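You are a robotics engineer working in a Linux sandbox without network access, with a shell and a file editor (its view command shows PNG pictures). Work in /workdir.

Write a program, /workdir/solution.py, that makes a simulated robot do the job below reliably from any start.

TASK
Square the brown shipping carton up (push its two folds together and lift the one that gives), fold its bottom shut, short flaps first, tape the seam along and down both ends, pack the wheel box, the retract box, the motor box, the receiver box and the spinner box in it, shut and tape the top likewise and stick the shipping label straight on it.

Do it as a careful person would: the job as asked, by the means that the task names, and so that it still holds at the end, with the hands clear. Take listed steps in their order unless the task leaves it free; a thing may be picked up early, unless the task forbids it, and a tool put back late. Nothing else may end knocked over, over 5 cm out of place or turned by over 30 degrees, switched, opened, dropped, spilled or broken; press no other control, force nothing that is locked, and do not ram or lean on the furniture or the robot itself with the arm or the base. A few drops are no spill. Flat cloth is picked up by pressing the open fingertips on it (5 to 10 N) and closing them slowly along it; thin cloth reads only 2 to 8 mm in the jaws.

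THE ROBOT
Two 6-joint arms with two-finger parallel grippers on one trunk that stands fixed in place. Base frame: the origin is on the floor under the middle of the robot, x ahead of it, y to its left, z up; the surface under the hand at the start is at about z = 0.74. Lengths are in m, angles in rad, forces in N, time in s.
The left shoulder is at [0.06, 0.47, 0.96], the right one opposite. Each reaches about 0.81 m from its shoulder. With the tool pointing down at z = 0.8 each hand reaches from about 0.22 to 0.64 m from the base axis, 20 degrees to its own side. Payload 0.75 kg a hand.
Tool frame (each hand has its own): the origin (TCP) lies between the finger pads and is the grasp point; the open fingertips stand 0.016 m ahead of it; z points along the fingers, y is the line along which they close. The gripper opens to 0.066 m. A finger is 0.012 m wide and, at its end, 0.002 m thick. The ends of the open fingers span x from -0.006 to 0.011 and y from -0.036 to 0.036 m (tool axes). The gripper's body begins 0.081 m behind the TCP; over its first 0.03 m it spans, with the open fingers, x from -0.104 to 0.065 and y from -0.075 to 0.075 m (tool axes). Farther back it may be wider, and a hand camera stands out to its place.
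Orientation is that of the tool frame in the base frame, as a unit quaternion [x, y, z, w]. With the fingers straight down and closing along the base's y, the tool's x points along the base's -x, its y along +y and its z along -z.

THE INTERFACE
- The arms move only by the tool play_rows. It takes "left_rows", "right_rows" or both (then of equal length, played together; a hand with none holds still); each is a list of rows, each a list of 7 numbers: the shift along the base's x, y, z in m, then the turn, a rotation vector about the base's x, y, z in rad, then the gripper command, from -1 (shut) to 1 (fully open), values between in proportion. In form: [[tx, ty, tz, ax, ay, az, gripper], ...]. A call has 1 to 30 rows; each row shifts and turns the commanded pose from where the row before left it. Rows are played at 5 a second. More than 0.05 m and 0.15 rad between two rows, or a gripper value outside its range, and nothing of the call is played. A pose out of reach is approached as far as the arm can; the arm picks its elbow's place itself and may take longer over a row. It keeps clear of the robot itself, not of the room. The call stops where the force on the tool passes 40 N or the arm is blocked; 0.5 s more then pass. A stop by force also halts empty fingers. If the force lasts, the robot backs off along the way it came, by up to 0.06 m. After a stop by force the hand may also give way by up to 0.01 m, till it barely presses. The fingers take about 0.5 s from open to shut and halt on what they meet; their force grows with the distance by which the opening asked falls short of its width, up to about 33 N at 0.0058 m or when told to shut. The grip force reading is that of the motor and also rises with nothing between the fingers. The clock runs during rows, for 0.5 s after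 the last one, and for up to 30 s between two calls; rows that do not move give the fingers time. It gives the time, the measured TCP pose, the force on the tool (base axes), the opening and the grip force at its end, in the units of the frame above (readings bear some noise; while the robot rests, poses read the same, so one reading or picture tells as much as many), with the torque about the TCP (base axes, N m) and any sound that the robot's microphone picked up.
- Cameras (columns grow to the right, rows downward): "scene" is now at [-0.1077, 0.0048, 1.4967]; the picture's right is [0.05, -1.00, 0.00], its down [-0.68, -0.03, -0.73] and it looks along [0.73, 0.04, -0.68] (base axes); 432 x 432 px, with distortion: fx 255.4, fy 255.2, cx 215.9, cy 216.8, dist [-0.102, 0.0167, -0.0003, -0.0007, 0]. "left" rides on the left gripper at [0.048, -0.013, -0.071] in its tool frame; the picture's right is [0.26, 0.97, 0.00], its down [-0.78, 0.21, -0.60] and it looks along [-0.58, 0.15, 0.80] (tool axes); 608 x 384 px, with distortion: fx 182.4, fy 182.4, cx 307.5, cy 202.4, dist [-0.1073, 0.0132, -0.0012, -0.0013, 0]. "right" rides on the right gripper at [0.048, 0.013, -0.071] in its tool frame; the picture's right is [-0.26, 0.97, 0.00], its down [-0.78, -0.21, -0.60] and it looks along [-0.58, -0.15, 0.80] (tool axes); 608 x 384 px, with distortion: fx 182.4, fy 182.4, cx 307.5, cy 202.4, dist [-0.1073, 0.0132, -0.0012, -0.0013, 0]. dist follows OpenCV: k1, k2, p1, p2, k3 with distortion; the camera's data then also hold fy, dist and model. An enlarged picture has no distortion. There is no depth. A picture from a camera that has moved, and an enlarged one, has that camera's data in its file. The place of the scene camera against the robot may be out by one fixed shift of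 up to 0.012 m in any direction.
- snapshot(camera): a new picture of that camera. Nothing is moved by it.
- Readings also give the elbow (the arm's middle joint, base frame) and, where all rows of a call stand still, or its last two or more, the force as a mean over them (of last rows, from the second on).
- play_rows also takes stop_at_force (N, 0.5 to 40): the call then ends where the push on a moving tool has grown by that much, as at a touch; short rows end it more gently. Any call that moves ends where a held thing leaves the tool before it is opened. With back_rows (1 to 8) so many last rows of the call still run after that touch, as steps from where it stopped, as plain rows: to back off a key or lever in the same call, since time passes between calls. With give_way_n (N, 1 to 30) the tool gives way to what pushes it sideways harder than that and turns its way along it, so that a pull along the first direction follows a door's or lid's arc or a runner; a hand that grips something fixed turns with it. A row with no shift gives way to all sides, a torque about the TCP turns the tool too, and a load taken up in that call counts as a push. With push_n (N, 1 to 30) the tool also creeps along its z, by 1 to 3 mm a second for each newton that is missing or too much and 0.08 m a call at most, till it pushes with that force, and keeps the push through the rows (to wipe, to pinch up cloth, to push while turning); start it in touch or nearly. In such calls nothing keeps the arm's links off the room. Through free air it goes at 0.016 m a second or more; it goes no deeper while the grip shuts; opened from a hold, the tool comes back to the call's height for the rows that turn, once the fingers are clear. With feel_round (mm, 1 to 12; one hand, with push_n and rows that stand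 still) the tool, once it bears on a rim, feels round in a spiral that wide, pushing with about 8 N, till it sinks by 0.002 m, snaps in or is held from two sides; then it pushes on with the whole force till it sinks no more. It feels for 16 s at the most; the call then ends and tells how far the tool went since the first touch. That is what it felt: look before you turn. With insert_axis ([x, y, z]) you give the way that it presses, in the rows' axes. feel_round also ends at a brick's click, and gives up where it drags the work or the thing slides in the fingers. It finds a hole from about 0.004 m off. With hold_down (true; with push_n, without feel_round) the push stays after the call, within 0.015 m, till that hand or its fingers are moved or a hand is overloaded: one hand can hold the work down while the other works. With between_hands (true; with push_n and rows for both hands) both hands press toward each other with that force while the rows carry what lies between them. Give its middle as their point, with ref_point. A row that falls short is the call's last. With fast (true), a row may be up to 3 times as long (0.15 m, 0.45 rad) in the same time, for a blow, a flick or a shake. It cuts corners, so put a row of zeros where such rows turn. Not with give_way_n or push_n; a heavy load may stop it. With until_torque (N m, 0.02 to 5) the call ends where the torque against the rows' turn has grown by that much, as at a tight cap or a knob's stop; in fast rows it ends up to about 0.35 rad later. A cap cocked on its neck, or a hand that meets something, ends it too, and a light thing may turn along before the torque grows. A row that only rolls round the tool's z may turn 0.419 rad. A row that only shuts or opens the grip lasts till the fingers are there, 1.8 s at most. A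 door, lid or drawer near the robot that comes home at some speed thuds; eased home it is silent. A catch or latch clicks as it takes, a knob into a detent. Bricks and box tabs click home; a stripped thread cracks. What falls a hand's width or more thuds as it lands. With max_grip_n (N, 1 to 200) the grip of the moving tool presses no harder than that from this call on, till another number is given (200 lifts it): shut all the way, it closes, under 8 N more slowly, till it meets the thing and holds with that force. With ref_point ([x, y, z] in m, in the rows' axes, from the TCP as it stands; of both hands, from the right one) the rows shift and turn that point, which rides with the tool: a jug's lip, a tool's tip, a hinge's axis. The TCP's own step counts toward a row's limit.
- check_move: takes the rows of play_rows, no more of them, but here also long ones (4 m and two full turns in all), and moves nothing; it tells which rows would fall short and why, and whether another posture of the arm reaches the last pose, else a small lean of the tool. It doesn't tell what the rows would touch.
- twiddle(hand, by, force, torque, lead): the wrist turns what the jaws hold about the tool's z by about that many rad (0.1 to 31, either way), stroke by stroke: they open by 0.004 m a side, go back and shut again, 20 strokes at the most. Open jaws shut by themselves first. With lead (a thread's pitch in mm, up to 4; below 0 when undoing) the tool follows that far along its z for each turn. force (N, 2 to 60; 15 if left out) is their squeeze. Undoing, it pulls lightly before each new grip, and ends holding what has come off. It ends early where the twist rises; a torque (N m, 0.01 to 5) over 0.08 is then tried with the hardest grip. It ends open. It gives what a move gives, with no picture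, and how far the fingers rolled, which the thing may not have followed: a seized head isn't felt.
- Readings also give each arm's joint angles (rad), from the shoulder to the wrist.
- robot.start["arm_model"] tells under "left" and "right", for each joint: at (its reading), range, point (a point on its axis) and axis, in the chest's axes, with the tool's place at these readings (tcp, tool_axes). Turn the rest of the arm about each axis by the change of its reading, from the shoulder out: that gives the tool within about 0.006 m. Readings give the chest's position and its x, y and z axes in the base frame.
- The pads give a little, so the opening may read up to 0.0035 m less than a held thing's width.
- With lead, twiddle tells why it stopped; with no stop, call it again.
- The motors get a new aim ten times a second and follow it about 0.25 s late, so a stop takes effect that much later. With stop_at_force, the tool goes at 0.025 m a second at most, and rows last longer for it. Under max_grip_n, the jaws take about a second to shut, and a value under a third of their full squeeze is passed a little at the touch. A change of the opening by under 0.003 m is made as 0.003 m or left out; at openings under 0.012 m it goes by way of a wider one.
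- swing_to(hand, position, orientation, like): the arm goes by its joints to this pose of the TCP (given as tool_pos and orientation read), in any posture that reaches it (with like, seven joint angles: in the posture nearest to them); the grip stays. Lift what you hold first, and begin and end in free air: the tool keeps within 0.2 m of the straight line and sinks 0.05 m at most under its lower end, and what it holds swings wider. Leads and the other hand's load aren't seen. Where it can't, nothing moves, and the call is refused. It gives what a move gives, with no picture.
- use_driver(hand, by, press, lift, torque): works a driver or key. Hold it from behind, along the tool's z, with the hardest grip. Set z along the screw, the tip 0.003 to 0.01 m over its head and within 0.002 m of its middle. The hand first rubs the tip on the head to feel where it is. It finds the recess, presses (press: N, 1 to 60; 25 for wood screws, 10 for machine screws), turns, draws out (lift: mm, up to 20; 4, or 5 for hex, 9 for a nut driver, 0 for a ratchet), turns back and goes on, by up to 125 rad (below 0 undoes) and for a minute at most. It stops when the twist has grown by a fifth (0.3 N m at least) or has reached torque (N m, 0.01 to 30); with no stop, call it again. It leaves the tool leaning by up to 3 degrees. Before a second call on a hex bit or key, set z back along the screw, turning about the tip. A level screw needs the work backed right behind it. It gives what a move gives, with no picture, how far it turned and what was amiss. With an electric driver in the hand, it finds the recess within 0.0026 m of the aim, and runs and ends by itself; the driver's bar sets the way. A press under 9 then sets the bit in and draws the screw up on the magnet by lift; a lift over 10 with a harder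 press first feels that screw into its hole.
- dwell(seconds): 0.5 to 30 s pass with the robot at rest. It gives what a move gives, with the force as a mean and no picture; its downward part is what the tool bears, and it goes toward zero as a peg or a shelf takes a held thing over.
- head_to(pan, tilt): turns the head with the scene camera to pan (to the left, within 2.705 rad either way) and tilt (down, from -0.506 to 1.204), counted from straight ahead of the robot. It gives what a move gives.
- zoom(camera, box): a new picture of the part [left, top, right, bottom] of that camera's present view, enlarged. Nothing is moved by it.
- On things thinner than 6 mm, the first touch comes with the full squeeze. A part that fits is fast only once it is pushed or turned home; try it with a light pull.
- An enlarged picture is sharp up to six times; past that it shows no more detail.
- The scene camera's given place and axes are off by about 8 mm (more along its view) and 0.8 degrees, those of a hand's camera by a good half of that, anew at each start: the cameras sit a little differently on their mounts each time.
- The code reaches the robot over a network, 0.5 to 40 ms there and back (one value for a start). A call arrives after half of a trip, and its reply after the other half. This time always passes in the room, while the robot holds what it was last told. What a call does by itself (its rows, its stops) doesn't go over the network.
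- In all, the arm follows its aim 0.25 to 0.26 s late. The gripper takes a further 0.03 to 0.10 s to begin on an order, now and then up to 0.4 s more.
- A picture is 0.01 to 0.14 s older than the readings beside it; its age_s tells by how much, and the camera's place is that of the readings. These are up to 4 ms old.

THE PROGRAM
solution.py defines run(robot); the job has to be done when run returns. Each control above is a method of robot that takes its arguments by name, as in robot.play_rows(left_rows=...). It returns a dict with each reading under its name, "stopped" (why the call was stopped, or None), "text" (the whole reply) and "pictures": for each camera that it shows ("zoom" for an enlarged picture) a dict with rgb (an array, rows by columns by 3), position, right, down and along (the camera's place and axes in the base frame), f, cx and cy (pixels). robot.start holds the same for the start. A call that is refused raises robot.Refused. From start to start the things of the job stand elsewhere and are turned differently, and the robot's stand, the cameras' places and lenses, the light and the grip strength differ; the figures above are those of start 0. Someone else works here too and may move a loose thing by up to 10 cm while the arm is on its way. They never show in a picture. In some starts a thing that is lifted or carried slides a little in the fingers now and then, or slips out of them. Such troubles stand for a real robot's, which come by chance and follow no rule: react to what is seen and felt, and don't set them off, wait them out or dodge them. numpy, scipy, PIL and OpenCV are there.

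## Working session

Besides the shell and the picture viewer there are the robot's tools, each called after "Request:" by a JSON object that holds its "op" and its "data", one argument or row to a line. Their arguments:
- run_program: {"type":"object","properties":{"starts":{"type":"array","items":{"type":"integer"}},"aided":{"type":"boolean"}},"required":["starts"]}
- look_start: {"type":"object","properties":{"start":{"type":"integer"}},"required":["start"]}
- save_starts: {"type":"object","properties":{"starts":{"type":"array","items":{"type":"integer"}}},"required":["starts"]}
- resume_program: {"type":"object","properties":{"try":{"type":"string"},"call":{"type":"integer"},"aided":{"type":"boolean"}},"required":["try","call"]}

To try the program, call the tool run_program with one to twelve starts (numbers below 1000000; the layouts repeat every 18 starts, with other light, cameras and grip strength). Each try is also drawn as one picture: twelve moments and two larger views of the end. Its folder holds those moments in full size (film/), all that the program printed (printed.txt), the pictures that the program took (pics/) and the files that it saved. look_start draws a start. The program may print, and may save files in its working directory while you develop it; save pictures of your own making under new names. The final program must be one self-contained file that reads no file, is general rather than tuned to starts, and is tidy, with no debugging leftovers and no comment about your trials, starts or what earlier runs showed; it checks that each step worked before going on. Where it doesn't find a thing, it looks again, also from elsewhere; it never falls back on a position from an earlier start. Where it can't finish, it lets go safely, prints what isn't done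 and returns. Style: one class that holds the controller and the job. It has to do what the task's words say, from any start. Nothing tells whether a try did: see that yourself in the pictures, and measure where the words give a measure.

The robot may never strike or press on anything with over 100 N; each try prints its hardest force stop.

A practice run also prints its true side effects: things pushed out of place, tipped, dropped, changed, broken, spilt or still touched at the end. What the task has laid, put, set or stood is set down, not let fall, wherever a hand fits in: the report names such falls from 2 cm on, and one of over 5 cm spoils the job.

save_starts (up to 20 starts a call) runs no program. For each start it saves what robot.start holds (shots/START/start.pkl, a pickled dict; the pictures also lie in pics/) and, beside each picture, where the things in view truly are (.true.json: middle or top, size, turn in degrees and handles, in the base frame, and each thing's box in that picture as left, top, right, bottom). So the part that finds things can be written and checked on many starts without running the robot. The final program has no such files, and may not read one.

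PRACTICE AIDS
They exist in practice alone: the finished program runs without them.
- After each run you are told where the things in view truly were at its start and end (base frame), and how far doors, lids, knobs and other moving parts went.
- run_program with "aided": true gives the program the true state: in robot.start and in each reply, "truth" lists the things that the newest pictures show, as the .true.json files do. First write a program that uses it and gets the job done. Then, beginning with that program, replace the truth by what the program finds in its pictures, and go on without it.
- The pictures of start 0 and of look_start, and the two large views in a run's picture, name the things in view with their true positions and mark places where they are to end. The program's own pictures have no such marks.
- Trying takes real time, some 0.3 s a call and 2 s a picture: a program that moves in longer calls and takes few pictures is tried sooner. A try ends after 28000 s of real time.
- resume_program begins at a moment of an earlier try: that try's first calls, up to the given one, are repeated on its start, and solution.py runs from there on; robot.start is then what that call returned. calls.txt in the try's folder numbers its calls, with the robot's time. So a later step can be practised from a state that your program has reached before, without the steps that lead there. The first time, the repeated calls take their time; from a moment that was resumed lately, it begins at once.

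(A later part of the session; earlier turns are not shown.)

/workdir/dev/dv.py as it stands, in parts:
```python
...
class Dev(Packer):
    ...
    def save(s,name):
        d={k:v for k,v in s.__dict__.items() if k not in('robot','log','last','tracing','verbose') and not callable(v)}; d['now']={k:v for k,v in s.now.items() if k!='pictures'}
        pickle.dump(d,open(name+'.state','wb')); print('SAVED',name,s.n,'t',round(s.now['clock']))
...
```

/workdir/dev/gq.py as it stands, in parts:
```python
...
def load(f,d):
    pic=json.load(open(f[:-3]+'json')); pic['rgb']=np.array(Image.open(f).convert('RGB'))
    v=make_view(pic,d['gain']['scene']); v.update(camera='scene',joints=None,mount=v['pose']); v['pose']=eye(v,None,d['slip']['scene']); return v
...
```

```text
truly, at the start (base frame, m): wheel box middle [0.574, -0.254, 0.755], turned 174.0 degrees; brown shipping carton inside top [0.382, 0.096, 0.828], turned -59.0 degrees; retract box middle [0.674, -0.386, 0.756], turned 120.0 degrees; motor box middle [0.35, -0.248, 0.76], turned -6.0 degrees; receiver box middle [0.406, -0.356, 0.752], turned 38.0 degrees; spinner box middle [0.513, -0.379, 0.761], turned -54.0 degrees; shipping label middle [0.515, 0.472, 0.815], turned -88.0 degrees; brown shipping carton back bottom flap middle [0.427, -0.075, 0.752], turned to 0.0 degrees (shut 90.0, open 0.0); brown shipping carton left bottom flap middle [0.325, 0.103, 0.749], turned to 0.0 degrees (shut 90.0, open 0.0); brown shipping carton front bottom flap middle [0.339, 0.07, 0.742], turned to 0.0 degrees (shut 90.0, open 0.0); brown shipping carton left wall middle [0.402, 0.149, 0.749], turned to 2.0 degrees (shut 90.0, open 0.0); brown shipping carton back wall middle [0.507, -0.027, 0.752], turned to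 178.0 degrees (shut 90.0, open 0.0); brown shipping carton left top flap middle [0.479, 0.195, 0.749], turned to 0.0 degrees (shut 90.0, open 0.0); brown shipping carton front top flap middle [0.5, 0.167, 0.742], turned to 0.0 degrees (shut 90.0, open 0.0); brown shipping carton back top flap middle [0.588, 0.021, 0.752], turned to 0.0 degrees (shut 90.0, open 0.0); red tape gun middle [0.453, 0.331, 0.769], turned 0.0 degrees
truly, at the end (base frame, m): brown shipping carton middle [0.417, -0.01, 0.792], turned -139.0 degrees; shipping label middle [0.33, 0.088, 0.845], turned -49.0 degrees; red tape gun middle [0.452, 0.335, 0.769], turned 2.0 degrees; brown shipping carton back top flap middle [0.336, 0.092, 0.843], turned to 89.7 degrees (shut 90.0, open 0.0); brown shipping carton left top flap middle [0.421, 0.11, 0.839], turned to 89.7 degrees (shut 90.0, open 0.0); label feeder middle [0.541, 0.473, 0.777], turned -88.0 degrees; brown shipping carton back wall middle [0.308, 0.125, 0.792], turned to 88.1 degrees (shut 90.0, open 0.0); brown shipping carton left wall middle [0.455, 0.137, 0.792], turned to 91.9 degrees (shut 90.0, open 0.0); brown shipping carton front top flap middle [0.389, 0.022, 0.843], turned to 89.7 degrees (shut 90.0, open 0.0); brown shipping carton left bottom flap middle [0.421, 0.11, 0.745], turned to 89.7 degrees (shut 90.0, open 0.0); brown shipping carton right top flap middle [0.304, 0.004, 0.838], turned to 91.7 degrees (shut 90.0, open 0.0)
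truly, parts that move: brown shipping carton back bottom flap turns from 90 (shut) to 0 (open) degrees: 0 at the start, -22.2 to 90.3 on the way, 90 at the end; brown shipping carton left bottom flap turns from 90 (shut) to 0 (open) degrees: 0 at the start, -0.2 to 170.5 on the way, 89.7 at the end; brown shipping carton front bottom flap turns from 90 (shut) to 0 (open) degrees: 0 at the start, -3.3 to 90.3 on the way, 90 at the end; brown shipping carton left wall turns from 90 (shut) to 0 (open) degrees: 2 at the start, 2 to 96.4 on the way, 91.9 at the end; brown shipping carton back wall turns from 90 (shut) to 0 (open) degrees: 178 at the start, 83.6 to 178 on the way, 88.1 at the end; brown shipping carton left top flap turns from 90 (shut) to 0 (open) degrees: 0 at the start, -1 to 94 on the way, 89.7 at the end; brown shipping carton front top flap turns from 90 (shut) to 0 (open) degrees: 0 at the start, -42.8 to 90.3 on the way, 89.7 at the end; brown shipping carton back top flap turns from 90 (shut) to 0 (open) degrees: 0 at the start, -39.4 to 90.3 on the way, 89.7 at the end
The carton is packed, taped and labelled.

start 127: the program ran to its end; ended at 1052 s after 868 calls; force stops 0; side effects: none; picture: runs/136_start127/film.png
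truly, at the start (base frame, m): wheel box middle [0.37, -0.4, 0.755], turned -113.0 degrees; brown shipping carton inside top [0.287, 0.048, 0.828], turned -81.0 degrees; retract box middle [0.528, -0.247, 0.756], turned 24.0 degrees; motor box middle [0.321, -0.295, 0.76], turned 160.0 degrees; receiver box middle [0.419, -0.266, 0.752], turned 126.0 degrees; spinner box middle [0.481, -0.39, 0.761], turned -28.0 degrees; shipping label middle [0.458, 0.476, 0.815], turned -93.0 degrees; brown shipping carton left wall middle [0.326, 0.09, 0.749], turned to 2.0 degrees (shut 90.0, open 0.0); brown shipping carton left top flap middle [0.414, 0.103, 0.749], turned to 0.0 degrees (shut 90.0, open 0.0); brown shipping carton left bottom flap middle [0.237, 0.076, 0.749], turned to 0.0 degrees (shut 90.0, open 0.0); brown shipping carton front top flap middle [0.424, 0.069, 0.742], turned to 0.0 degrees (shut 90.0, open 0.0); brown shipping carton front bottom flap middle [0.238, 0.041, 0.742], turned to 0.0 degrees (shut 90.0, open 0.0); brown shipping carton back wall middle [0.356, -0.113, 0.752], turned to 178.0 degrees (shut 90.0, open 0.0); brown shipping carton back top flap middle [0.449, -0.099, 0.752], turned to 0.0 degrees (shut 90.0, open 0.0); brown shipping carton right bottom flap middle [0.273, -0.161, 0.745], turned to -0.0 degrees (shut 90.0, open 0.0); brown shipping carton back bottom flap middle [0.264, -0.127, 0.752], turned to 0.0 degrees (shut 90.0, open 0.0)
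truly, at the end (base frame, m): brown shipping carton middle [0.419, -0.002, 0.792], turned -138.0 degrees; shipping label middle [0.331, 0.095, 0.845], turned -49.0 degrees; label feeder middle [0.484, 0.475, 0.777], turned -93.0 degrees; red tape gun middle [0.47, 0.314, 0.769], turned 4.0 degrees; brown shipping carton back top flap middle [0.336, 0.099, 0.843], turned to 89.6 degrees (shut 90.0, open 0.0); brown shipping carton left top flap middle [0.421, 0.118, 0.839], turned to 89.7 degrees (shut 90.0, open 0.0); brown shipping carton back wall middle [0.307, 0.131, 0.792], turned to 88.3 degrees (shut 90.0, open 0.0); brown shipping carton left wall middle [0.454, 0.146, 0.792], turned to 91.7 degrees (shut 90.0, open 0.0); brown shipping carton front top flap middle [0.39, 0.031, 0.843], turned to 89.9 degrees (shut 90.0, open 0.0); brown shipping carton right top flap middle [0.305, 0.011, 0.838], turned to 91.7 degrees (shut 90.0, open 0.0)
truly, parts that move: brown shipping carton left wall turns from 90 (shut) to 0 (open) degrees: 2 at the start, 2 to 97.8 on the way, 91.7 at the end; brown shipping carton left top flap turns from 90 (shut) to 0 (open) degrees: 0 at the start, -0.6 to 93.4 on the way, 89.7 at the end; brown shipping carton left bottom flap turns from 90 (shut) to 0 (open) degrees: 0 at the start, -0.2 to 172 on the way, 89.7 at the end; brown shipping carton front top flap turns from 90 (shut) to 0 (open) degrees: 0 at the start, -36 to 90.3 on the way, 89.9 at the end; brown shipping carton front bottom flap turns from 90 (shut) to 0 (open) degrees: 0 at the start, -3.2 to 90.3 on the way, 90 at the end; brown shipping carton back wall turns from 90 (shut) to 0 (open) degrees: 178 at the start, 82.2 to 178 on the way, 88.3 at the end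; brown shipping carton back top flap turns from 90 (shut) to 0 (open) degrees: 0 at the start, -40.5 to 90.3 on the way, 89.6 at the end; brown shipping carton right bottom flap turns from 90 (shut) to 0 (open) degrees: -0 at the start, -1 to 169.6 on the way, 89.7 at the end
The carton is packed, taped and labelled.

start 128: the program ran to its end; ended at 937 s after 821 calls; force stops 0; side effects: none; picture: runs/136_start128/film.png
truly, at the start (base frame, m): wheel box middle [0.671, -0.089, 0.755], turned -4.0 degrees; brown shipping carton inside top [0.445, 0.059, 0.828], turned -97.0 degrees; retract box middle [0.334, -0.293, 0.756], turned 108.0 degrees; motor box middle [0.41, -0.411, 0.76], turned -150.0 degrees; receiver box middle [0.575, -0.354, 0.752], turned -37.0 degrees; spinner box middle [0.447, -0.291, 0.761], turned -167.0 degrees; shipping label middle [0.592, 0.473, 0.815], turned -93.0 degrees; brown shipping carton back bottom flap middle [0.376, -0.104, 0.752], turned to 0.0 degrees (shut 90.0, open 0.0); brown shipping carton back wall middle [0.469, -0.115, 0.752], turned to 178.0 degrees (shut 90.0, open 0.0); brown shipping carton left bottom flap middle [0.404, 0.099, 0.749], turned to 0.0 degrees (shut 90.0, open 0.0); brown shipping carton front bottom flap middle [0.396, 0.065, 0.742], turned to 0.0 degrees (shut 90.0, open 0.0); brown shipping carton back top flap middle [0.563, -0.125, 0.752], turned to 0.0 degrees (shut 90.0, open 0.0); brown shipping carton left wall middle [0.493, 0.089, 0.749], turned to 2.0 degrees (shut 90.0, open 0.0); brown shipping carton left top flap middle [0.582, 0.079, 0.749], turned to 0.0 degrees (shut 90.0, open 0.0); brown shipping carton front top flap middle [0.582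, 0.043, 0.742], turned to 0.0 degrees (shut 90.0, open 0.0); red tape gun middle [0.482, 0.319, 0.769], turned 2.0 degrees
truly, at the end (base frame, m): brown shipping carton middle [0.42, -0.007, 0.792], turned -140.0 degrees; wheel box middle [0.427, 0.108, 0.762], turned 40.0 degrees; shipping label middle [0.337, 0.089, 0.845], turned -50.0 degrees; red tape gun middle [0.479, 0.318, 0.769], turned 3.0 degrees; brown shipping carton back top flap middle [0.34, 0.096, 0.843], turned to 90.2 degrees (shut 90.0, open 0.0); brown shipping carton left top flap middle [0.426, 0.113, 0.839], turned to 89.9 degrees (shut 90.0, open 0.0); brown shipping carton back wall middle [0.313, 0.129, 0.792], turned to 88.1 degrees (shut 90.0, open 0.0); brown shipping carton left wall middle [0.46, 0.139, 0.792], turned to 91.9 degrees (shut 90.0, open 0.0); label feeder middle [0.618, 0.472, 0.777], turned -93.0 degrees; brown shipping carton front top flap middle [0.392, 0.026, 0.843], turned to 90.2 degrees (shut 90.0, open 0.0); brown shipping carton left bottom flap middle [0.426, 0.113, 0.745], turned to 89.7 degrees (shut 90.0, open 0.0); brown shipping carton right top flap middle [0.307, 0.009, 0.838], turned to 91.8 degrees (shut 90.0, open 0.0)
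truly, parts that move: brown shipping carton back bottom flap turns from 90 (shut) to 0 (open) degrees: 0 at the start, -14.1 to 90.3 on the way, 90 at the end; brown shipping carton back wall turns from 90 (shut) to 0 (open) degrees: 178 at the start, 76.9 to 178 on the way, 88.1 at the end; brown shipping carton left bottom flap turns from 90 (shut) to 0 (open) degrees: 0 at the start, -0.7 to 172 on the way, 89.7 at the end; brown shipping carton front bottom flap turns from 90 (shut) to 0 (open) degrees: 0 at the start, -3.3 to 90.3 on the way, 90 at the end; brown shipping carton back top flap turns from 90 (shut) to 0 (open) degrees: 0 at the start, -41.4 to 90.4 on the way, 90.2 at the end; brown shipping carton left wall turns from 90 (shut) to 0 (open) degrees: 2 at the start, 2 to 103.1 on the way, 91.9 at the end; brown shipping carton left top flap turns from 90 (shut) to 0 (open) degrees: 0 at the start, -1.3 to 93.7 on the way, 89.9 at the end; brown shipping carton front top flap turns from 90 (shut) to 0 (open) degrees: 0 at the start, -39.3 to 90.4 on the way, 90.2 at the end
Trouble: a move was cut short (stopped in row 5 (right hand): the held thing left the tool; the commanded pose is now the measured one).
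The carton is packed, taped and labelled.

start 129: the program ran to its end; ended at 901 s after 773 calls; force stops 0; side effects: none; picture: runs/136_start129/film.png
truly, at the start (base frame, m): wheel box middle [0.436, -0.371, 0.755], turned 79.0 degrees; brown shipping carton inside top [0.442, 0.102, 0.828], turned -103.0 degrees; retract box middle [0.56, -0.344, 0.756], turned -180.0 degrees; motor box middle [0.45, -0.261, 0.76], turned 44.0 degrees; receiver box middle [0.652, -0.152, 0.752], turned -111.0 degrees; spinner box middle [0.662, -0.257, 0.761], turned -126.0 degrees; shipping label middle [0.563, 0.471, 0.815], turned -92.0 degrees; brown shipping carton left bottom flap middle [0.406, 0.146, 0.749], turned to 0.0 degrees (shut 90.0, open 0.0); brown shipping carton front bottom flap middle [0.394, 0.113, 0.742], turned to 0.0 degrees (shut 90.0, open 0.0); brown shipping carton left wall middle [0.493, 0.126, 0.749], turned to 2.0 degrees (shut 90.0, open 0.0); brown shipping carton back bottom flap middle [0.356, -0.053, 0.752], turned to 0.0 degrees (shut 90.0, open 0.0); brown shipping carton right bottom flap middle [0.352, -0.088, 0.745], turned to -0.0 degrees (shut 90.0, open 0.0); brown shipping carton back wall middle [0.447, -0.074, 0.752], turned to 178.0 degrees (shut 90.0, open 0.0); brown shipping carton left top flap middle [0.581, 0.106, 0.749], turned to 0.0 degrees (shut 90.0, open 0.0); brown shipping carton front top flap middle [0.577, 0.071, 0.742], turned to 0.0 degrees (shut 90.0, open 0.0); brown shipping carton right wall middle [0.439, -0.108, 0.745], turned to 2.0 degrees (shut 90.0, open 0.0)
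truly, at the end (base frame, m): brown shipping carton middle [0.41, -0.006, 0.792], turned -141.0 degrees; shipping label middle [0.325, 0.097, 0.846], turned -51.0 degrees; brown shipping carton back top flap middle [0.332, 0.099, 0.844], turned to 88.5 degrees (shut 90.0, open 0.0); brown shipping carton left top flap middle [0.417, 0.115, 0.839], turned to 89.7 degrees (shut 90.0, open 0.0); brown shipping carton back wall middle [0.305, 0.133, 0.792], turned to 88.1 degrees (shut 90.0, open 0.0); brown shipping carton left wall middle [0.452, 0.141, 0.792], turned to 91.9 degrees (shut 90.0, open 0.0); red tape gun middle [0.544, 0.32, 0.769], turned 5.0 degrees; label feeder middle [0.589, 0.47, 0.777], turned -92.0 degrees; brown shipping carton front top flap middle [0.382, 0.028, 0.844], turned to 88.3 degrees (shut 90.0, open 0.0); brown shipping carton left bottom flap middle [0.417, 0.114, 0.745], turned to 89.7 degrees (shut 90.0, open 0.0); brown shipping carton right top flap middle [0.297, 0.013, 0.838], turned to 92.0 degrees (shut 90.0, open 0.0)
truly, parts that move: brown shipping carton left bottom flap turns from 90 (shut) to 0 (open) degrees: 0 at the start, 0 to 171.5 on the way, 89.7 at the end; brown shipping carton front bottom flap turns from 90 (shut) to 0 (open) degrees: 0 at the start, -3.2 to 90.3 on the way, 90 at the end; brown shipping carton left wall turns from 90 (shut) to 0 (open) degrees: 2 at the start, 2 to 97.2 on the way, 91.9 at the end; brown shipping carton back bottom flap turns from 90 (shut) to 0 (open) degrees: 0 at the start, -10.6 to 90.3 on the way, 90 at the end; brown shipping carton right bottom flap turns from 90 (shut) to 0 (open) degrees: -0 at the start, -0 to 171.5 on the way, 89.7 at the end; brown shipping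 carton back wall turns from 90 (shut) to 0 (open) degrees: 178 at the start, 82.8 to 178 on the way, 88.1 at the end; brown shipping carton left top flap turns from 90 (shut) to 0 (open) degrees: 0 at the start, -1.3 to 93.8 on the way, 89.7 at the end; brown shipping carton front top flap turns from 90 (shut) to 0 (open) degrees: 0 at the start, -46.1 to 90.4 on the way, 88.3 at the end
The carton is packed, taped and labelled.

start 130: the program ran to its end; ended at 1231 s after 1110 calls; force stops 0; side effects: none; picture: runs/136_start130/film.png
truly, at the start (base frame, m): wheel box middle [0.366, -0.387, 0.755], turned -169.0 degrees; brown shipping carton inside top [0.422, 0.08, 0.828], turned -91.0 degrees; retract box middle [0.563, -0.346, 0.756], turned 84.0 degrees; motor box middle [0.365, -0.271, 0.76], turned -16.0 degrees; receiver box middle [0.669, -0.248, 0.752], turned 104.0 degrees; spinner box middle [0.658, -0.131, 0.761], turned -149.0 degrees; shipping label middle [0.48, 0.471, 0.815], turned -86.0 degrees; brown shipping carton back bottom flap middle [0.369, -0.088, 0.752], turned to 0.0 degrees (shut 90.0, open 0.0); brown shipping carton left bottom flap middle [0.378, 0.116, 0.749], turned to 0.0 degrees (shut 90.0, open 0.0); brown shipping carton front bottom flap middle [0.373, 0.081, 0.742], turned to 0.0 degrees (shut 90.0, open 0.0); brown shipping carton back wall middle [0.462, -0.091, 0.752], turned to 178.0 degrees (shut 90.0, open 0.0); brown shipping carton left wall middle [0.468, 0.114, 0.749], turned to 2.0 degrees (shut 90.0, open 0.0); brown shipping carton back top flap middle [0.556, -0.093, 0.752], turned to 0.0 degrees (shut 90.0, open 0.0); brown shipping carton left top flap middle [0.558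, 0.112, 0.749], turned to 0.0 degrees (shut 90.0, open 0.0); red tape gun middle [0.446, 0.317, 0.769], turned 5.0 degrees; brown shipping carton front top flap middle [0.561, 0.077, 0.742], turned to 0.0 degrees (shut 90.0, open 0.0)
truly, at the end (base frame, m): brown shipping carton middle [0.421, -0.007, 0.792], turned -139.0 degrees; shipping label middle [0.333, 0.087, 0.845], turned -50.0 degrees; red tape gun middle [0.443, 0.308, 0.769], turned 4.0 degrees; label feeder middle [0.506, 0.472, 0.777], turned -86.0 degrees; brown shipping carton back top flap middle [0.34, 0.096, 0.843], turned to 90.1 degrees (shut 90.0, open 0.0); brown shipping carton left top flap middle [0.425, 0.113, 0.839], turned to 89.9 degrees (shut 90.0, open 0.0); brown shipping carton back wall middle [0.312, 0.128, 0.792], turned to 88.1 degrees (shut 90.0, open 0.0); brown shipping carton left wall middle [0.459, 0.14, 0.792], turned to 91.9 degrees (shut 90.0, open 0.0); brown shipping carton front top flap middle [0.393, 0.026, 0.843], turned to 90.2 degrees (shut 90.0, open 0.0); brown shipping carton left bottom flap middle [0.425, 0.113, 0.745], turned to 89.7 degrees (shut 90.0, open 0.0); brown shipping carton right top flap middle [0.308, 0.008, 0.838], turned to 91.8 degrees (shut 90.0, open 0.0)
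truly, parts that move: brown shipping carton back bottom flap turns from 90 (shut) to 0 (open) degrees: 0 at the start, -15.2 to 90.5 on the way, 90 at the end; brown shipping carton left bottom flap turns from 90 (shut) to 0 (open) degrees: 0 at the start, 0 to 172 on the way, 89.7 at the end; brown shipping carton front bottom flap turns from 90 (shut) to 0 (open) degrees: 0 at the start, -3.4 to 90.4 on the way, 90 at the end; brown shipping carton back wall turns from 90 (shut) to 0 (open) degrees: 178 at the start, 78.9 to 178 on the way, 88.1 at the end; brown shipping carton left wall turns from 90 (shut) to 0 (open) degrees: 2 at the start, 2 to 101.1 on the way, 91.9 at the end; brown shipping carton back top flap turns from 90 (shut) to 0 (open) degrees: 0 at the start, -38.8 to 90.3 on the way, 90.1 at the end; brown shipping carton left top flap turns from 90 (shut) to 0 (open) degrees: 0 at the start, -1.3 to 93.9 on the way, 89.9 at the end; brown shipping carton front top flap turns from 90 (shut) to 0 (open) degrees: 0 at the start, -42.1 to 90.3 on the way, 90.2 at the end
Trouble: a move was cut short (stopped in row 9 (left hand): the held thing left the tool; the commanded pose is now the measured one).
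Trouble: a move was cut short (stopped in row 15 (left hand): the held thing left the tool; the commanded pose is now the measured one).
The carton is packed, taped and labelled.

start 131: the program ran to its end; ended at 908 s after 782 calls; force stops 0; side effects: none; picture: runs/136_start131/film.png
truly, at the start (base frame, m): wheel box middle [0.549, -0.226, 0.755], turned 5.0 degrees; brown shipping carton inside top [0.39, 0.105, 0.828], turned -90.0 degrees; retract box middle [0.455, -0.412, 0.756], turned -5.0 degrees; motor box middle [0.296, -0.28, 0.76], turned 18.0 degrees; receiver box middle [0.636, -0.187, 0.752], turned 76.0 degrees; spinner box middle [0.356, -0.363, 0.761], turned -173.0 degrees; shipping label middle [0.52, 0.465, 0.815], turned -90.0 degrees; brown shipping carton back bottom flap middle [0.341, -0.065, 0.752], turned to 0.0 degrees (shut 90.0, open 0.0); brown shipping carton left bottom flap middle [0.345, 0.14, 0.749], turned to 0.0 degrees (shut 90.0, open 0.0); brown shipping carton front bottom flap middle [0.341, 0.105, 0.742], turned to 0.0 degrees (shut 90.0, open 0.0); brown shipping carton back wall middle [0.435, -0.065, 0.752], turned to 178.0 degrees (shut 90.0, open 0.0); brown shipping carton left wall middle [0.435, 0.14, 0.749], turned to 2.0 degrees (shut 90.0, open 0.0); brown shipping carton left top flap middle [0.525, 0.14, 0.749], turned to 0.0 degrees (shut 90.0, open 0.0); brown shipping carton back top flap middle [0.529, -0.065, 0.752], turned to 0.0 degrees (shut 90.0, open 0.0); brown shipping carton front top flap middle [0.529, 0.105, 0.742], turned to 0.0 degrees (shut 90.0, open 0.0); red tape gun middle [0.454, 0.33, 0.769], turned 0.0 degrees
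truly, at the end (base frame, m): brown shipping carton middle [0.422, -0.01, 0.792], turned -138.0 degrees; shipping label middle [0.331, 0.088, 0.845], turned -48.0 degrees; red tape gun middle [0.453, 0.336, 0.769], turned 4.0 degrees; brown shipping carton left top flap middle [0.424, 0.111, 0.839], turned to 89.7 degrees (shut 90.0, open 0.0); brown shipping carton back top flap middle [0.339, 0.091, 0.843], turned to 89.7 degrees (shut 90.0, open 0.0); label feeder middle [0.546, 0.465, 0.777], turned -90.0 degrees; brown shipping carton back wall middle [0.31, 0.124, 0.792], turned to 88.1 degrees (shut 90.0, open 0.0); brown shipping carton left wall middle [0.457, 0.138, 0.792], turned to 91.9 degrees (shut 90.0, open 0.0); brown shipping carton front top flap middle [0.393, 0.023, 0.843], turned to 89.6 degrees (shut 90.0, open 0.0); brown shipping carton left bottom flap middle [0.424, 0.111, 0.745], turned to 89.7 degrees (shut 90.0, open 0.0); brown shipping carton right top flap middle [0.309, 0.003, 0.838], turned to 92.1 degrees (shut 90.0, open 0.0)
truly, parts that move: brown shipping carton back bottom flap turns from 90 (shut) to 0 (open) degrees: 0 at the start, -25.1 to 90.3 on the way, 90 at the end; brown shipping carton left bottom flap turns from 90 (shut) to 0 (open) degrees: 0 at the start, -0.6 to 170.3 on the way, 89.7 at the end; brown shipping carton front bottom flap turns from 90 (shut) to 0 (open) degrees: 0 at the start, -3.5 to 90.3 on the way, 90 at the end; brown shipping carton back wall turns from 90 (shut) to 0 (open) degrees: 178 at the start, 81 to 178 on the way, 88.1 at the end; brown shipping carton left wall turns from 90 (shut) to 0 (open) degrees: 2 at the start, 2 to 99 on the way, 91.9 at the end; brown shipping carton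 left top flap turns from 90 (shut) to 0 (open) degrees: 0 at the start, -0.3 to 93.6 on the way, 89.7 at the end; brown shipping carton back top flap turns from 90 (shut) to 0 (open) degrees: 0 at the start, -40.1 to 90.3 on the way, 89.7 at the end; brown shipping carton front top flap turns from 90 (shut) to 0 (open) degrees: 0 at the start, -38.1 to 90.3 on the way, 89.6 at the end
The carton is packed, taped and labelled.
```

```bash
cd /workdir; ls runs/136_start120 runs/136_start120/film; ls runs/136_start120/pics | wc -l; ls runs/136_start120/pics | tail -8; cat dev/mont.py; cat src/f_tape.py | sed -n 150,265p
```

```text
runs/136_start120:
calls.txt
film
film.png
pics
printed.txt
solution.py

runs/136_start120/film:
00_0s.png
01_67s.png
02_160s.png
03_235s.png
04_399s.png
05_486s.png
06_543s.png
07_616s.png
08_764s.png
09_868s.png
10_893s.png
11_956s.png
410
859_zoom.json
859_zoom.png
860_zoom.json
860_zoom.png
861_zoom.json
861_zoom.png
862_zoom.json
862_zoom.png
import os
if os.path.exists("/workdir/view/a.png"): os.remove("/workdir/view/a.png")
import sys,glob
from PIL import Image, ImageDraw
import numpy as np
# usage: mont.py cols width files...
cols=int(sys.argv[1]); w=int(sys.argv[2]); fs=sys.argv[3:]
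ims=[]
for f in fs:
    m=Image.open(f).convert('RGB'); a=np.asarray(m)/255.; m=Image.fromarray((a**0.7*255).astype('uint8'))
    m=m.resize((w,int(m.height*w/m.width)),Image.LANCZOS); ImageDraw.Draw(m).text((3,3),f.split('/')[-1][:-4],fill=(255,255,0)); ims.append(m)
rows=[ims[i:i+cols] for i in range(0,len(ims),cols)]
H=sum(max(m.height for m in r) for r in rows)
W=Image.new('RGB',(w*min(cols,len(ims)),H)); y=0
for r in rows:
    for i,m in enumerate(r): W.paste(m,(i*w,y))
    y+=max(m.height for m in r)
W.save('/workdir/view/a.png')
        return tip_at(c - d * 0.02 - W * 0.065 + Z * (self.top() + rise), leaning(way * 35, x=-way), 0.003)

    def roller_place(self):
        """How far the roller is along the seam and over the top, in mm."""
        c, d, W = self.axes()
        at = placed(self.pose('left'), self.gun[0]) - c
        return vec(at @ d, at[2] - self.top()) * 1000

    def roll(self, *marks, bearing_on=None):
        """Lead the roller through marks of place along and up (mm), slope, and push along and up.

        Where it bears on a wall (0) or on the top (1), that part of its place is taken as felt, so that the push is true.
        """
        d = self.axes()[1]
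        for *place, slope, onward, upward in marks:
            if bearing_on is not None:
                place[bearing_on] += np.clip(self.roller_place() - place, -20, 20)[bearing_on]
            self.glide(0.01, {'left': d * onward + Z * upward}, left=self.roller(*vec(*place) / 1000, slope))
        return self.roller_place()

    def tape_near_end(self):
        """Roll up the near wall and set the roller down just beyond the edge, for the tape bridges only a short gap."""
        self.glide(left=[self.roller(*mark) for mark in ((-0.1, 0.02, 85, 0.19), (-0.17, 0, 95, 0.12),
                                                         (-0.16, -0.025, 104), (-0.15, -0.04, 111))])
        self.settle('left', tries=2)
        self.heard = ''
        self.roll((-136, -40, 112, 3, 0))
        wall = self.roll((-136, -40, 112, 4, 0), bearing_on=0)[0]
        self.roll((wall, -20, 110, 4, 1), (wall, -5, 108, 4, 1))
        if 'rip' not in self.heard:
            self.glide(left=self.roller(-0.16, 0, 104))
            raise RuntimeError('the tape does not take hold on the near wall')
        for rise in (28, 40):
            self.roll((wall, rise - 18, 106, 3.5, 1), (wall, rise - 7, 104, 3, 1),
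                      (-103, rise, 102, 0.5, 1), (-103, 25, 102, 0, 0))
            self.settle('left', within=0.003, tries=2)
            along, over = self.roll((-103, 10, 102, 0, -5))
            self.relax('left')
            if along > -121 and over > -8:
                return
        raise RuntimeError('the roller does not get over the near edge')

    def tape_along(self):
        """The roller holds the flaps from here on, so the right hand makes way and holds the carton at its side."""
        self.relax('right')
        self.glide(right=self.seam_hold(0.03))
        self.jaws['right'] = -1
        self.glide(right=[self.side_hold(0.03), self.side_hold(0.008)])
        self.settle('right')
        self.glide(0.01, {'right': -Z * 10}, right=self.side_hold(0))
        self.roll((-85, 10, 100, 1, -7), (-45, 10, 90, 1, -7), (30, 10, 75, 1, -7), (95, 10, 50, 1, -7), bearing_on=1)

    def tape_far_end(self):
        """Roll on till the roller sinks over the far edge, then down the wall, and tilt the gun till its blade cuts."""
        level = self.roll((110, 10, 42, 1, -6), bearing_on=1)[1]
        for out in range(122, 141, 6):
            if self.roll((out, level, 37, 1, -5))[1] < level - 4:
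                break
        for out, down in ((140, -20), (148, -25), (155, -30)):
            if self.roll((out, 2, 32, 0, -2), (out, down, 24, 0, 0))[1] < -5:
                self.roll((136, down, 20, -3, 0))
                if self.roll((136, down - 2, 20, -3, 0), (136, -32, 18, -3, 0), bearing_on=0)[1] < -18:
                    break
        else:
            raise RuntimeError('the roller does not get down the far wall')
        self.strips.append('snap' not in self.heard)
        self.heard = ''
        for rise in (-38, -46):
            if 'snap' not in self.heard:
                self.roll((136, rise, 18, -3, 0), bearing_on=0)
        wall, rise = self.roller_place()
        for slope in range(24, 73, 6):
            if self.heard.rfind('snap') <= self.heard.rfind('rip'):
                self.roll((wall, rise, slope, -2 - slope / 12, 0))
        self.roll((170, -45, 45, 0, 0))
        self.glide(0.015, left=self.roller(0.17, 0.03, 65))
        self.glide(left=self.roller(0.12, 0.03, 75, 0.17))

    def tape_seam(self):
        """Tape the held flaps: up the near wall, along the seam and down the far wall."""
        self.bring_to_tape_place()
        self.hold_long_flaps()
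        self.take_gun()
        self.feel_gun()
        self.tape_near_end()
        self.tape_along()
        self.tape_far_end()
        self.rise(self.top() + 0.06, 'right')
        self.park('right')
        self.return_gun()
        self.survey(flaps=15)

    def tape_shows(self, view, marks):
        """Whether the tape, which is redder than the board, is seen at these places along the seam and over the top."""
        def redness(*asides):
            pixels = project(view, line + W * vec(*asides)[:, None, None])
            return np.median(sample(view['rgb'][..., 0], pixels) / (sample(view['rgb'][..., 1], pixels) + 0.001), axis=0)

        c, d, W = self.axes()
        line = np.array([c + d * along + Z * (self.top() + rise) for along, rise in marks])
        return redness(-0.008, 0, 0.008) > 1.04 * redness(-0.06, -0.05, 0.05, 0.06)

    def taped(self):
        """Whether the long flaps lie shut under a whole strip, or two, that covers the seam and goes down both walls."""
        if self.upper[::2].min() < 80 or not (any(self.strips) or len(self.strips) > 1):
            return False
        c, d, W = self.axes()
        near, far = ([(side * (LONG + BOARD), -down) for down in (0.012, 0.02, 0.028)] for side in (-1, 1))
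        seam = [(along, 0) for along in np.linspace(-0.112, 0.104, 25)]
        self.travel(left=(c + d * 0.22 + W * 0.02 + Z * (self.top() + 0.03), leaning(W * 15, x=d)))
        behind = self.look('left', c + d * LONG + Z * (self.top() - 0.03), 0.2)
        self.park('left')
        return self.tape_shows(behind, far).all() and self.tape_shows(self.look('scene', self.middle(), 0.4), seam + near).all()

    def seal(self):
        self.insist(self.tape_seam, self.taped, 'the seam is not taped')
```

View /workdir/runs/136_start130/film.png

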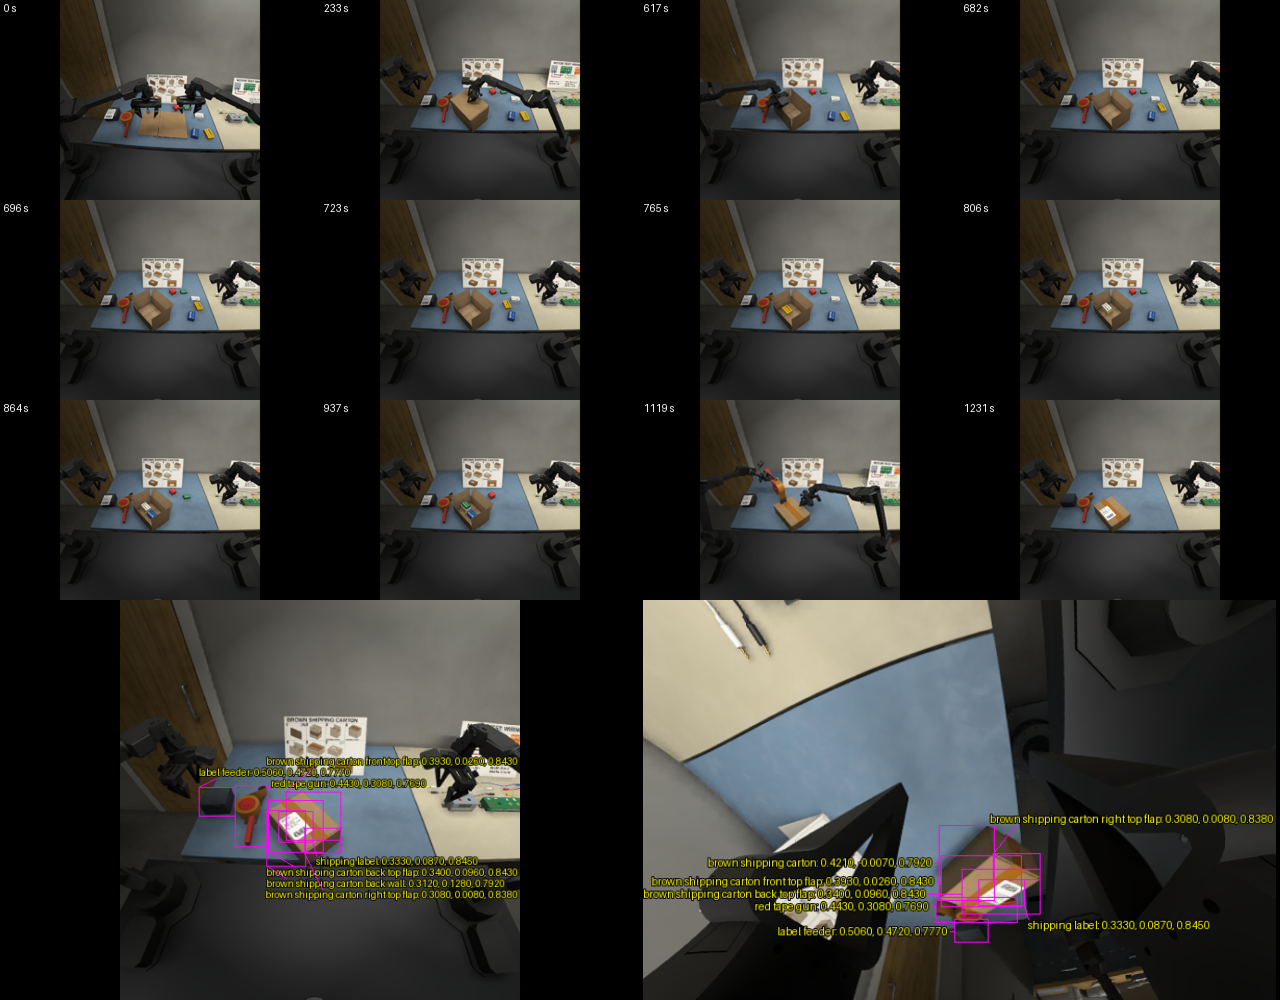

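```bash
cd /workdir && cat > /tmp/ends.py <<'EOF'
import json,glob,os,sys
import numpy as np
for s in range(120,132):
    fs=sorted(glob.glob(f'runs/136_start{s}/pics/*.json'),key=lambda f:int(os.path.basename(f).split('_')[0]))
    out=[]
    for f in fs[-30:]:
        j=json.load(open(f))
        p=j.get('position') or j.get('pos')
        out.append((os.path.basename(f)[:-5],np.round(p,2).tolist()))
    if s==120:
        print(j.keys())
        for o in out: print(o)
EOF
python3 /tmp/ends.py; grep -n "left the tool" -B3 -A3 runs/136_start130/calls.txt | cut -c1-200 | head -40; tail -3 runs/136_start130/calls.txt | cut -c1-200
```

```text
dict_keys(['position', 'right', 'down', 'along', 'f', 'cx', 'cy', 'age_s'])
('718_scene', [-0.11, -0.0, 1.49])
('719_zoom', [-0.11, -0.0, 1.49])
('721_zoom', [0.36, 0.31, 0.95])
('736_zoom', [-0.11, -0.0, 1.49])
('788_scene', [-0.11, 0.0, 1.49])
('789_zoom', [-0.11, 0.0, 1.49])
('791_scene', [-0.11, 0.0, 1.49])
('792_zoom', [-0.11, 0.0, 1.49])
('794_zoom', [0.41, 0.32, 0.95])
('805_scene', [-0.11, 0.0, 1.49])
('806_zoom', [-0.11, 0.0, 1.49])
('807_zoom', [-0.11, 0.0, 1.49])
('808_zoom', [0.32, 0.43, 1.13])
('809_zoom', [0.32, -0.43, 1.14])
('811_zoom', [0.53, 0.26, 0.94])
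('813_zoom', [-0.11, 0.0, 1.49])
('814_scene', [-0.11, 0.0, 1.49])
('815_zoom', [-0.11, 0.0, 1.49])
('818_scene', [-0.11, 0.0, 1.49])
('819_zoom', [-0.11, 0.0, 1.49])
('820_zoom', [0.3, 0.55, 0.96])
('832_zoom', [-0.11, 0.0, 1.49])
('835_zoom', [-0.11, 0.0, 1.49])
('843_zoom', [-0.11, 0.0, 1.49])
('844_zoom', [0.32, 0.43, 1.13])
('845_zoom', [0.32, -0.43, 1.14])
('859_zoom', [-0.11, 0.0, 1.49])
('860_zoom', [0.32, 0.43, 1.13])
('861_zoom', [0.32, -0.43, 1.14])
('862_zoom', [-0.11, 0.0, 1.49])
1108 1231.1 s zoom
1109 1231.2 s zoom
1110 1231.4 s zoom
```

```bash
cd /workdir && cat > /tmp/ends.py <<'EOF'
import json,glob,os,sys
import numpy as np
from PIL import Image, ImageDraw
def tile(f,w,txt):
    m=Image.open(f).convert('RGB'); a=np.asarray(m)/255.; m=Image.fromarray((a**0.7*255).astype('uint8'))
    m=m.resize((w,w),Image.LANCZOS); ImageDraw.Draw(m).text((3,3),txt,fill=(255,255,0)); return m
A=Image.new('RGB',(4*330,3*330)); B=Image.new('RGB',(6*220,6*220))
for k,s in enumerate(range(120,132)):
    fs=sorted(glob.glob(f'runs/136_start{s}/pics/*.json'),key=lambda f:int(os.path.basename(f).split('_')[0]))
    P=[(f,np.array(json.load(open(f))['position'])) for f in fs]
    last=[f for f,p in P if p[2]>1.4 and 'zoom' in f][-1]
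    A.paste(tile(last[:-5]+'.png',330,str(s)),((k%4)*330,(k//4)*330))
    far=[f for f,p in P if p[0]>0.47 and 0.18<p[1]<0.32 and 0.9<p[2]<0.98 and np.linalg.norm(p-[0.53,0.26,0.94])<0.035]
    print(s,[os.path.basename(f)[:-5] for f in far])
    for i,f in enumerate(far[:3]):
        B.paste(tile(f[:-5]+'.png',220,f'{s} {os.path.basename(f)[:-10]}'),(((k%2)*3+i)*220,(k//2)*220))
A.save('view/a.png'); B.save('view/b.png')
EOF
python3 /tmp/ends.py
```

```text
120 ['811_zoom']
121 ['788_zoom']
122 ['798_zoom']
123 ['784_zoom']
124 ['819_zoom']
125 ['799_zoom']
126 ['785_zoom']
127 ['870_zoom']
128 ['816_zoom']
129 ['772_zoom']
130 ['1108_zoom']
131 ['776_zoom']
```

View /workdir/view/a.png

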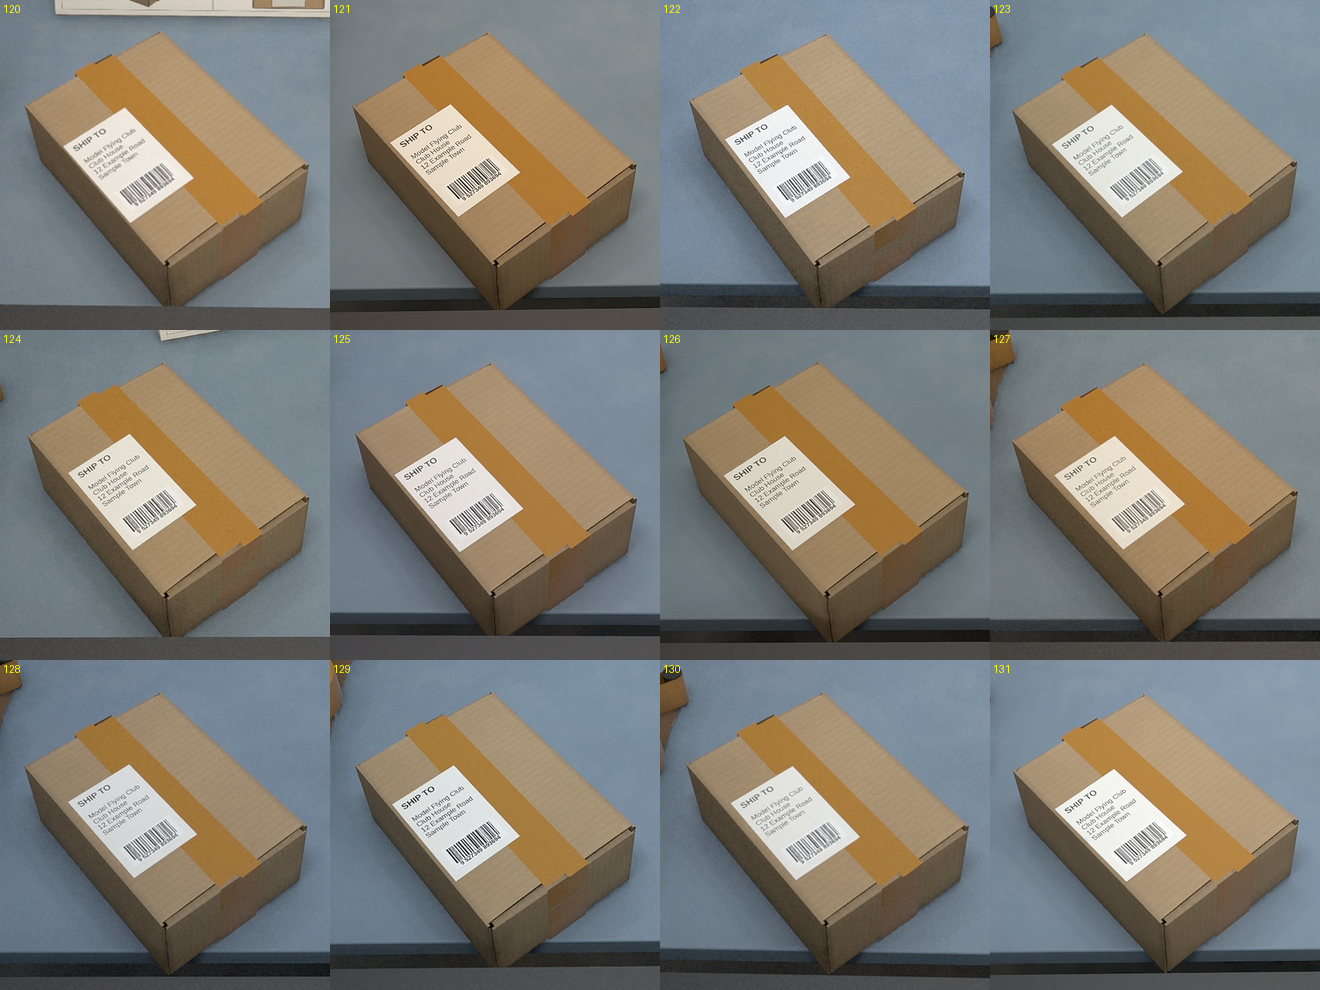

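```bash
cd /workdir && cat > /tmp/far.py <<'EOF'
import json,glob,os,sys
import numpy as np
from PIL import Image, ImageDraw
def tile(f,w,txt):
    m=Image.open(f).convert('RGB'); a=np.asarray(m)/255.; m=Image.fromarray((a**0.7*255).astype('uint8'))
    m=m.resize((w,w),Image.LANCZOS); ImageDraw.Draw(m).text((3,3),txt,fill=(255,255,0)); return m
T=[]
for k,s in enumerate(range(120,132)):
    fs=sorted(glob.glob(f'runs/136_start{s}/pics/*.json'),key=lambda f:int(os.path.basename(f).split('_')[0]))
    P=[(f,np.array(json.load(open(f))['position'])) for f in fs]
    far=[f for f,p in P if np.linalg.norm(p-[0.53,0.26,0.94])<0.07]
    print(s,len(fs),os.path.basename(fs[0]),[os.path.basename(f)[:-5] for f in far])
    T+=[tile(f[:-5]+'.png',220,f'{s} {os.path.basename(f)[:-10]}') for f in far]
B=Image.new('RGB',(6*220,((len(T)+5)//6)*220))
for i,t in enumerate(T): B.paste(t,((i%6)*220,(i//6)*220))
B.save('view/b.png')
EOF
python3 /tmp/far.py
```

```text
120 205 000_left.json ['811_zoom']
121 211 000_left.json ['788_zoom']
122 216 000_left.json ['798_zoom']
123 208 000_left.json ['784_zoom']
124 218 000_left.json ['819_zoom']
125 213 000_left.json ['799_zoom']
126 203 000_left.json ['785_zoom']
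127 224 000_left.json ['870_zoom']
128 214 000_left.json ['816_zoom']
129 194 000_left.json ['772_zoom']
130 309 000_left.json ['1108_zoom']
131 201 000_left.json ['776_zoom']
```

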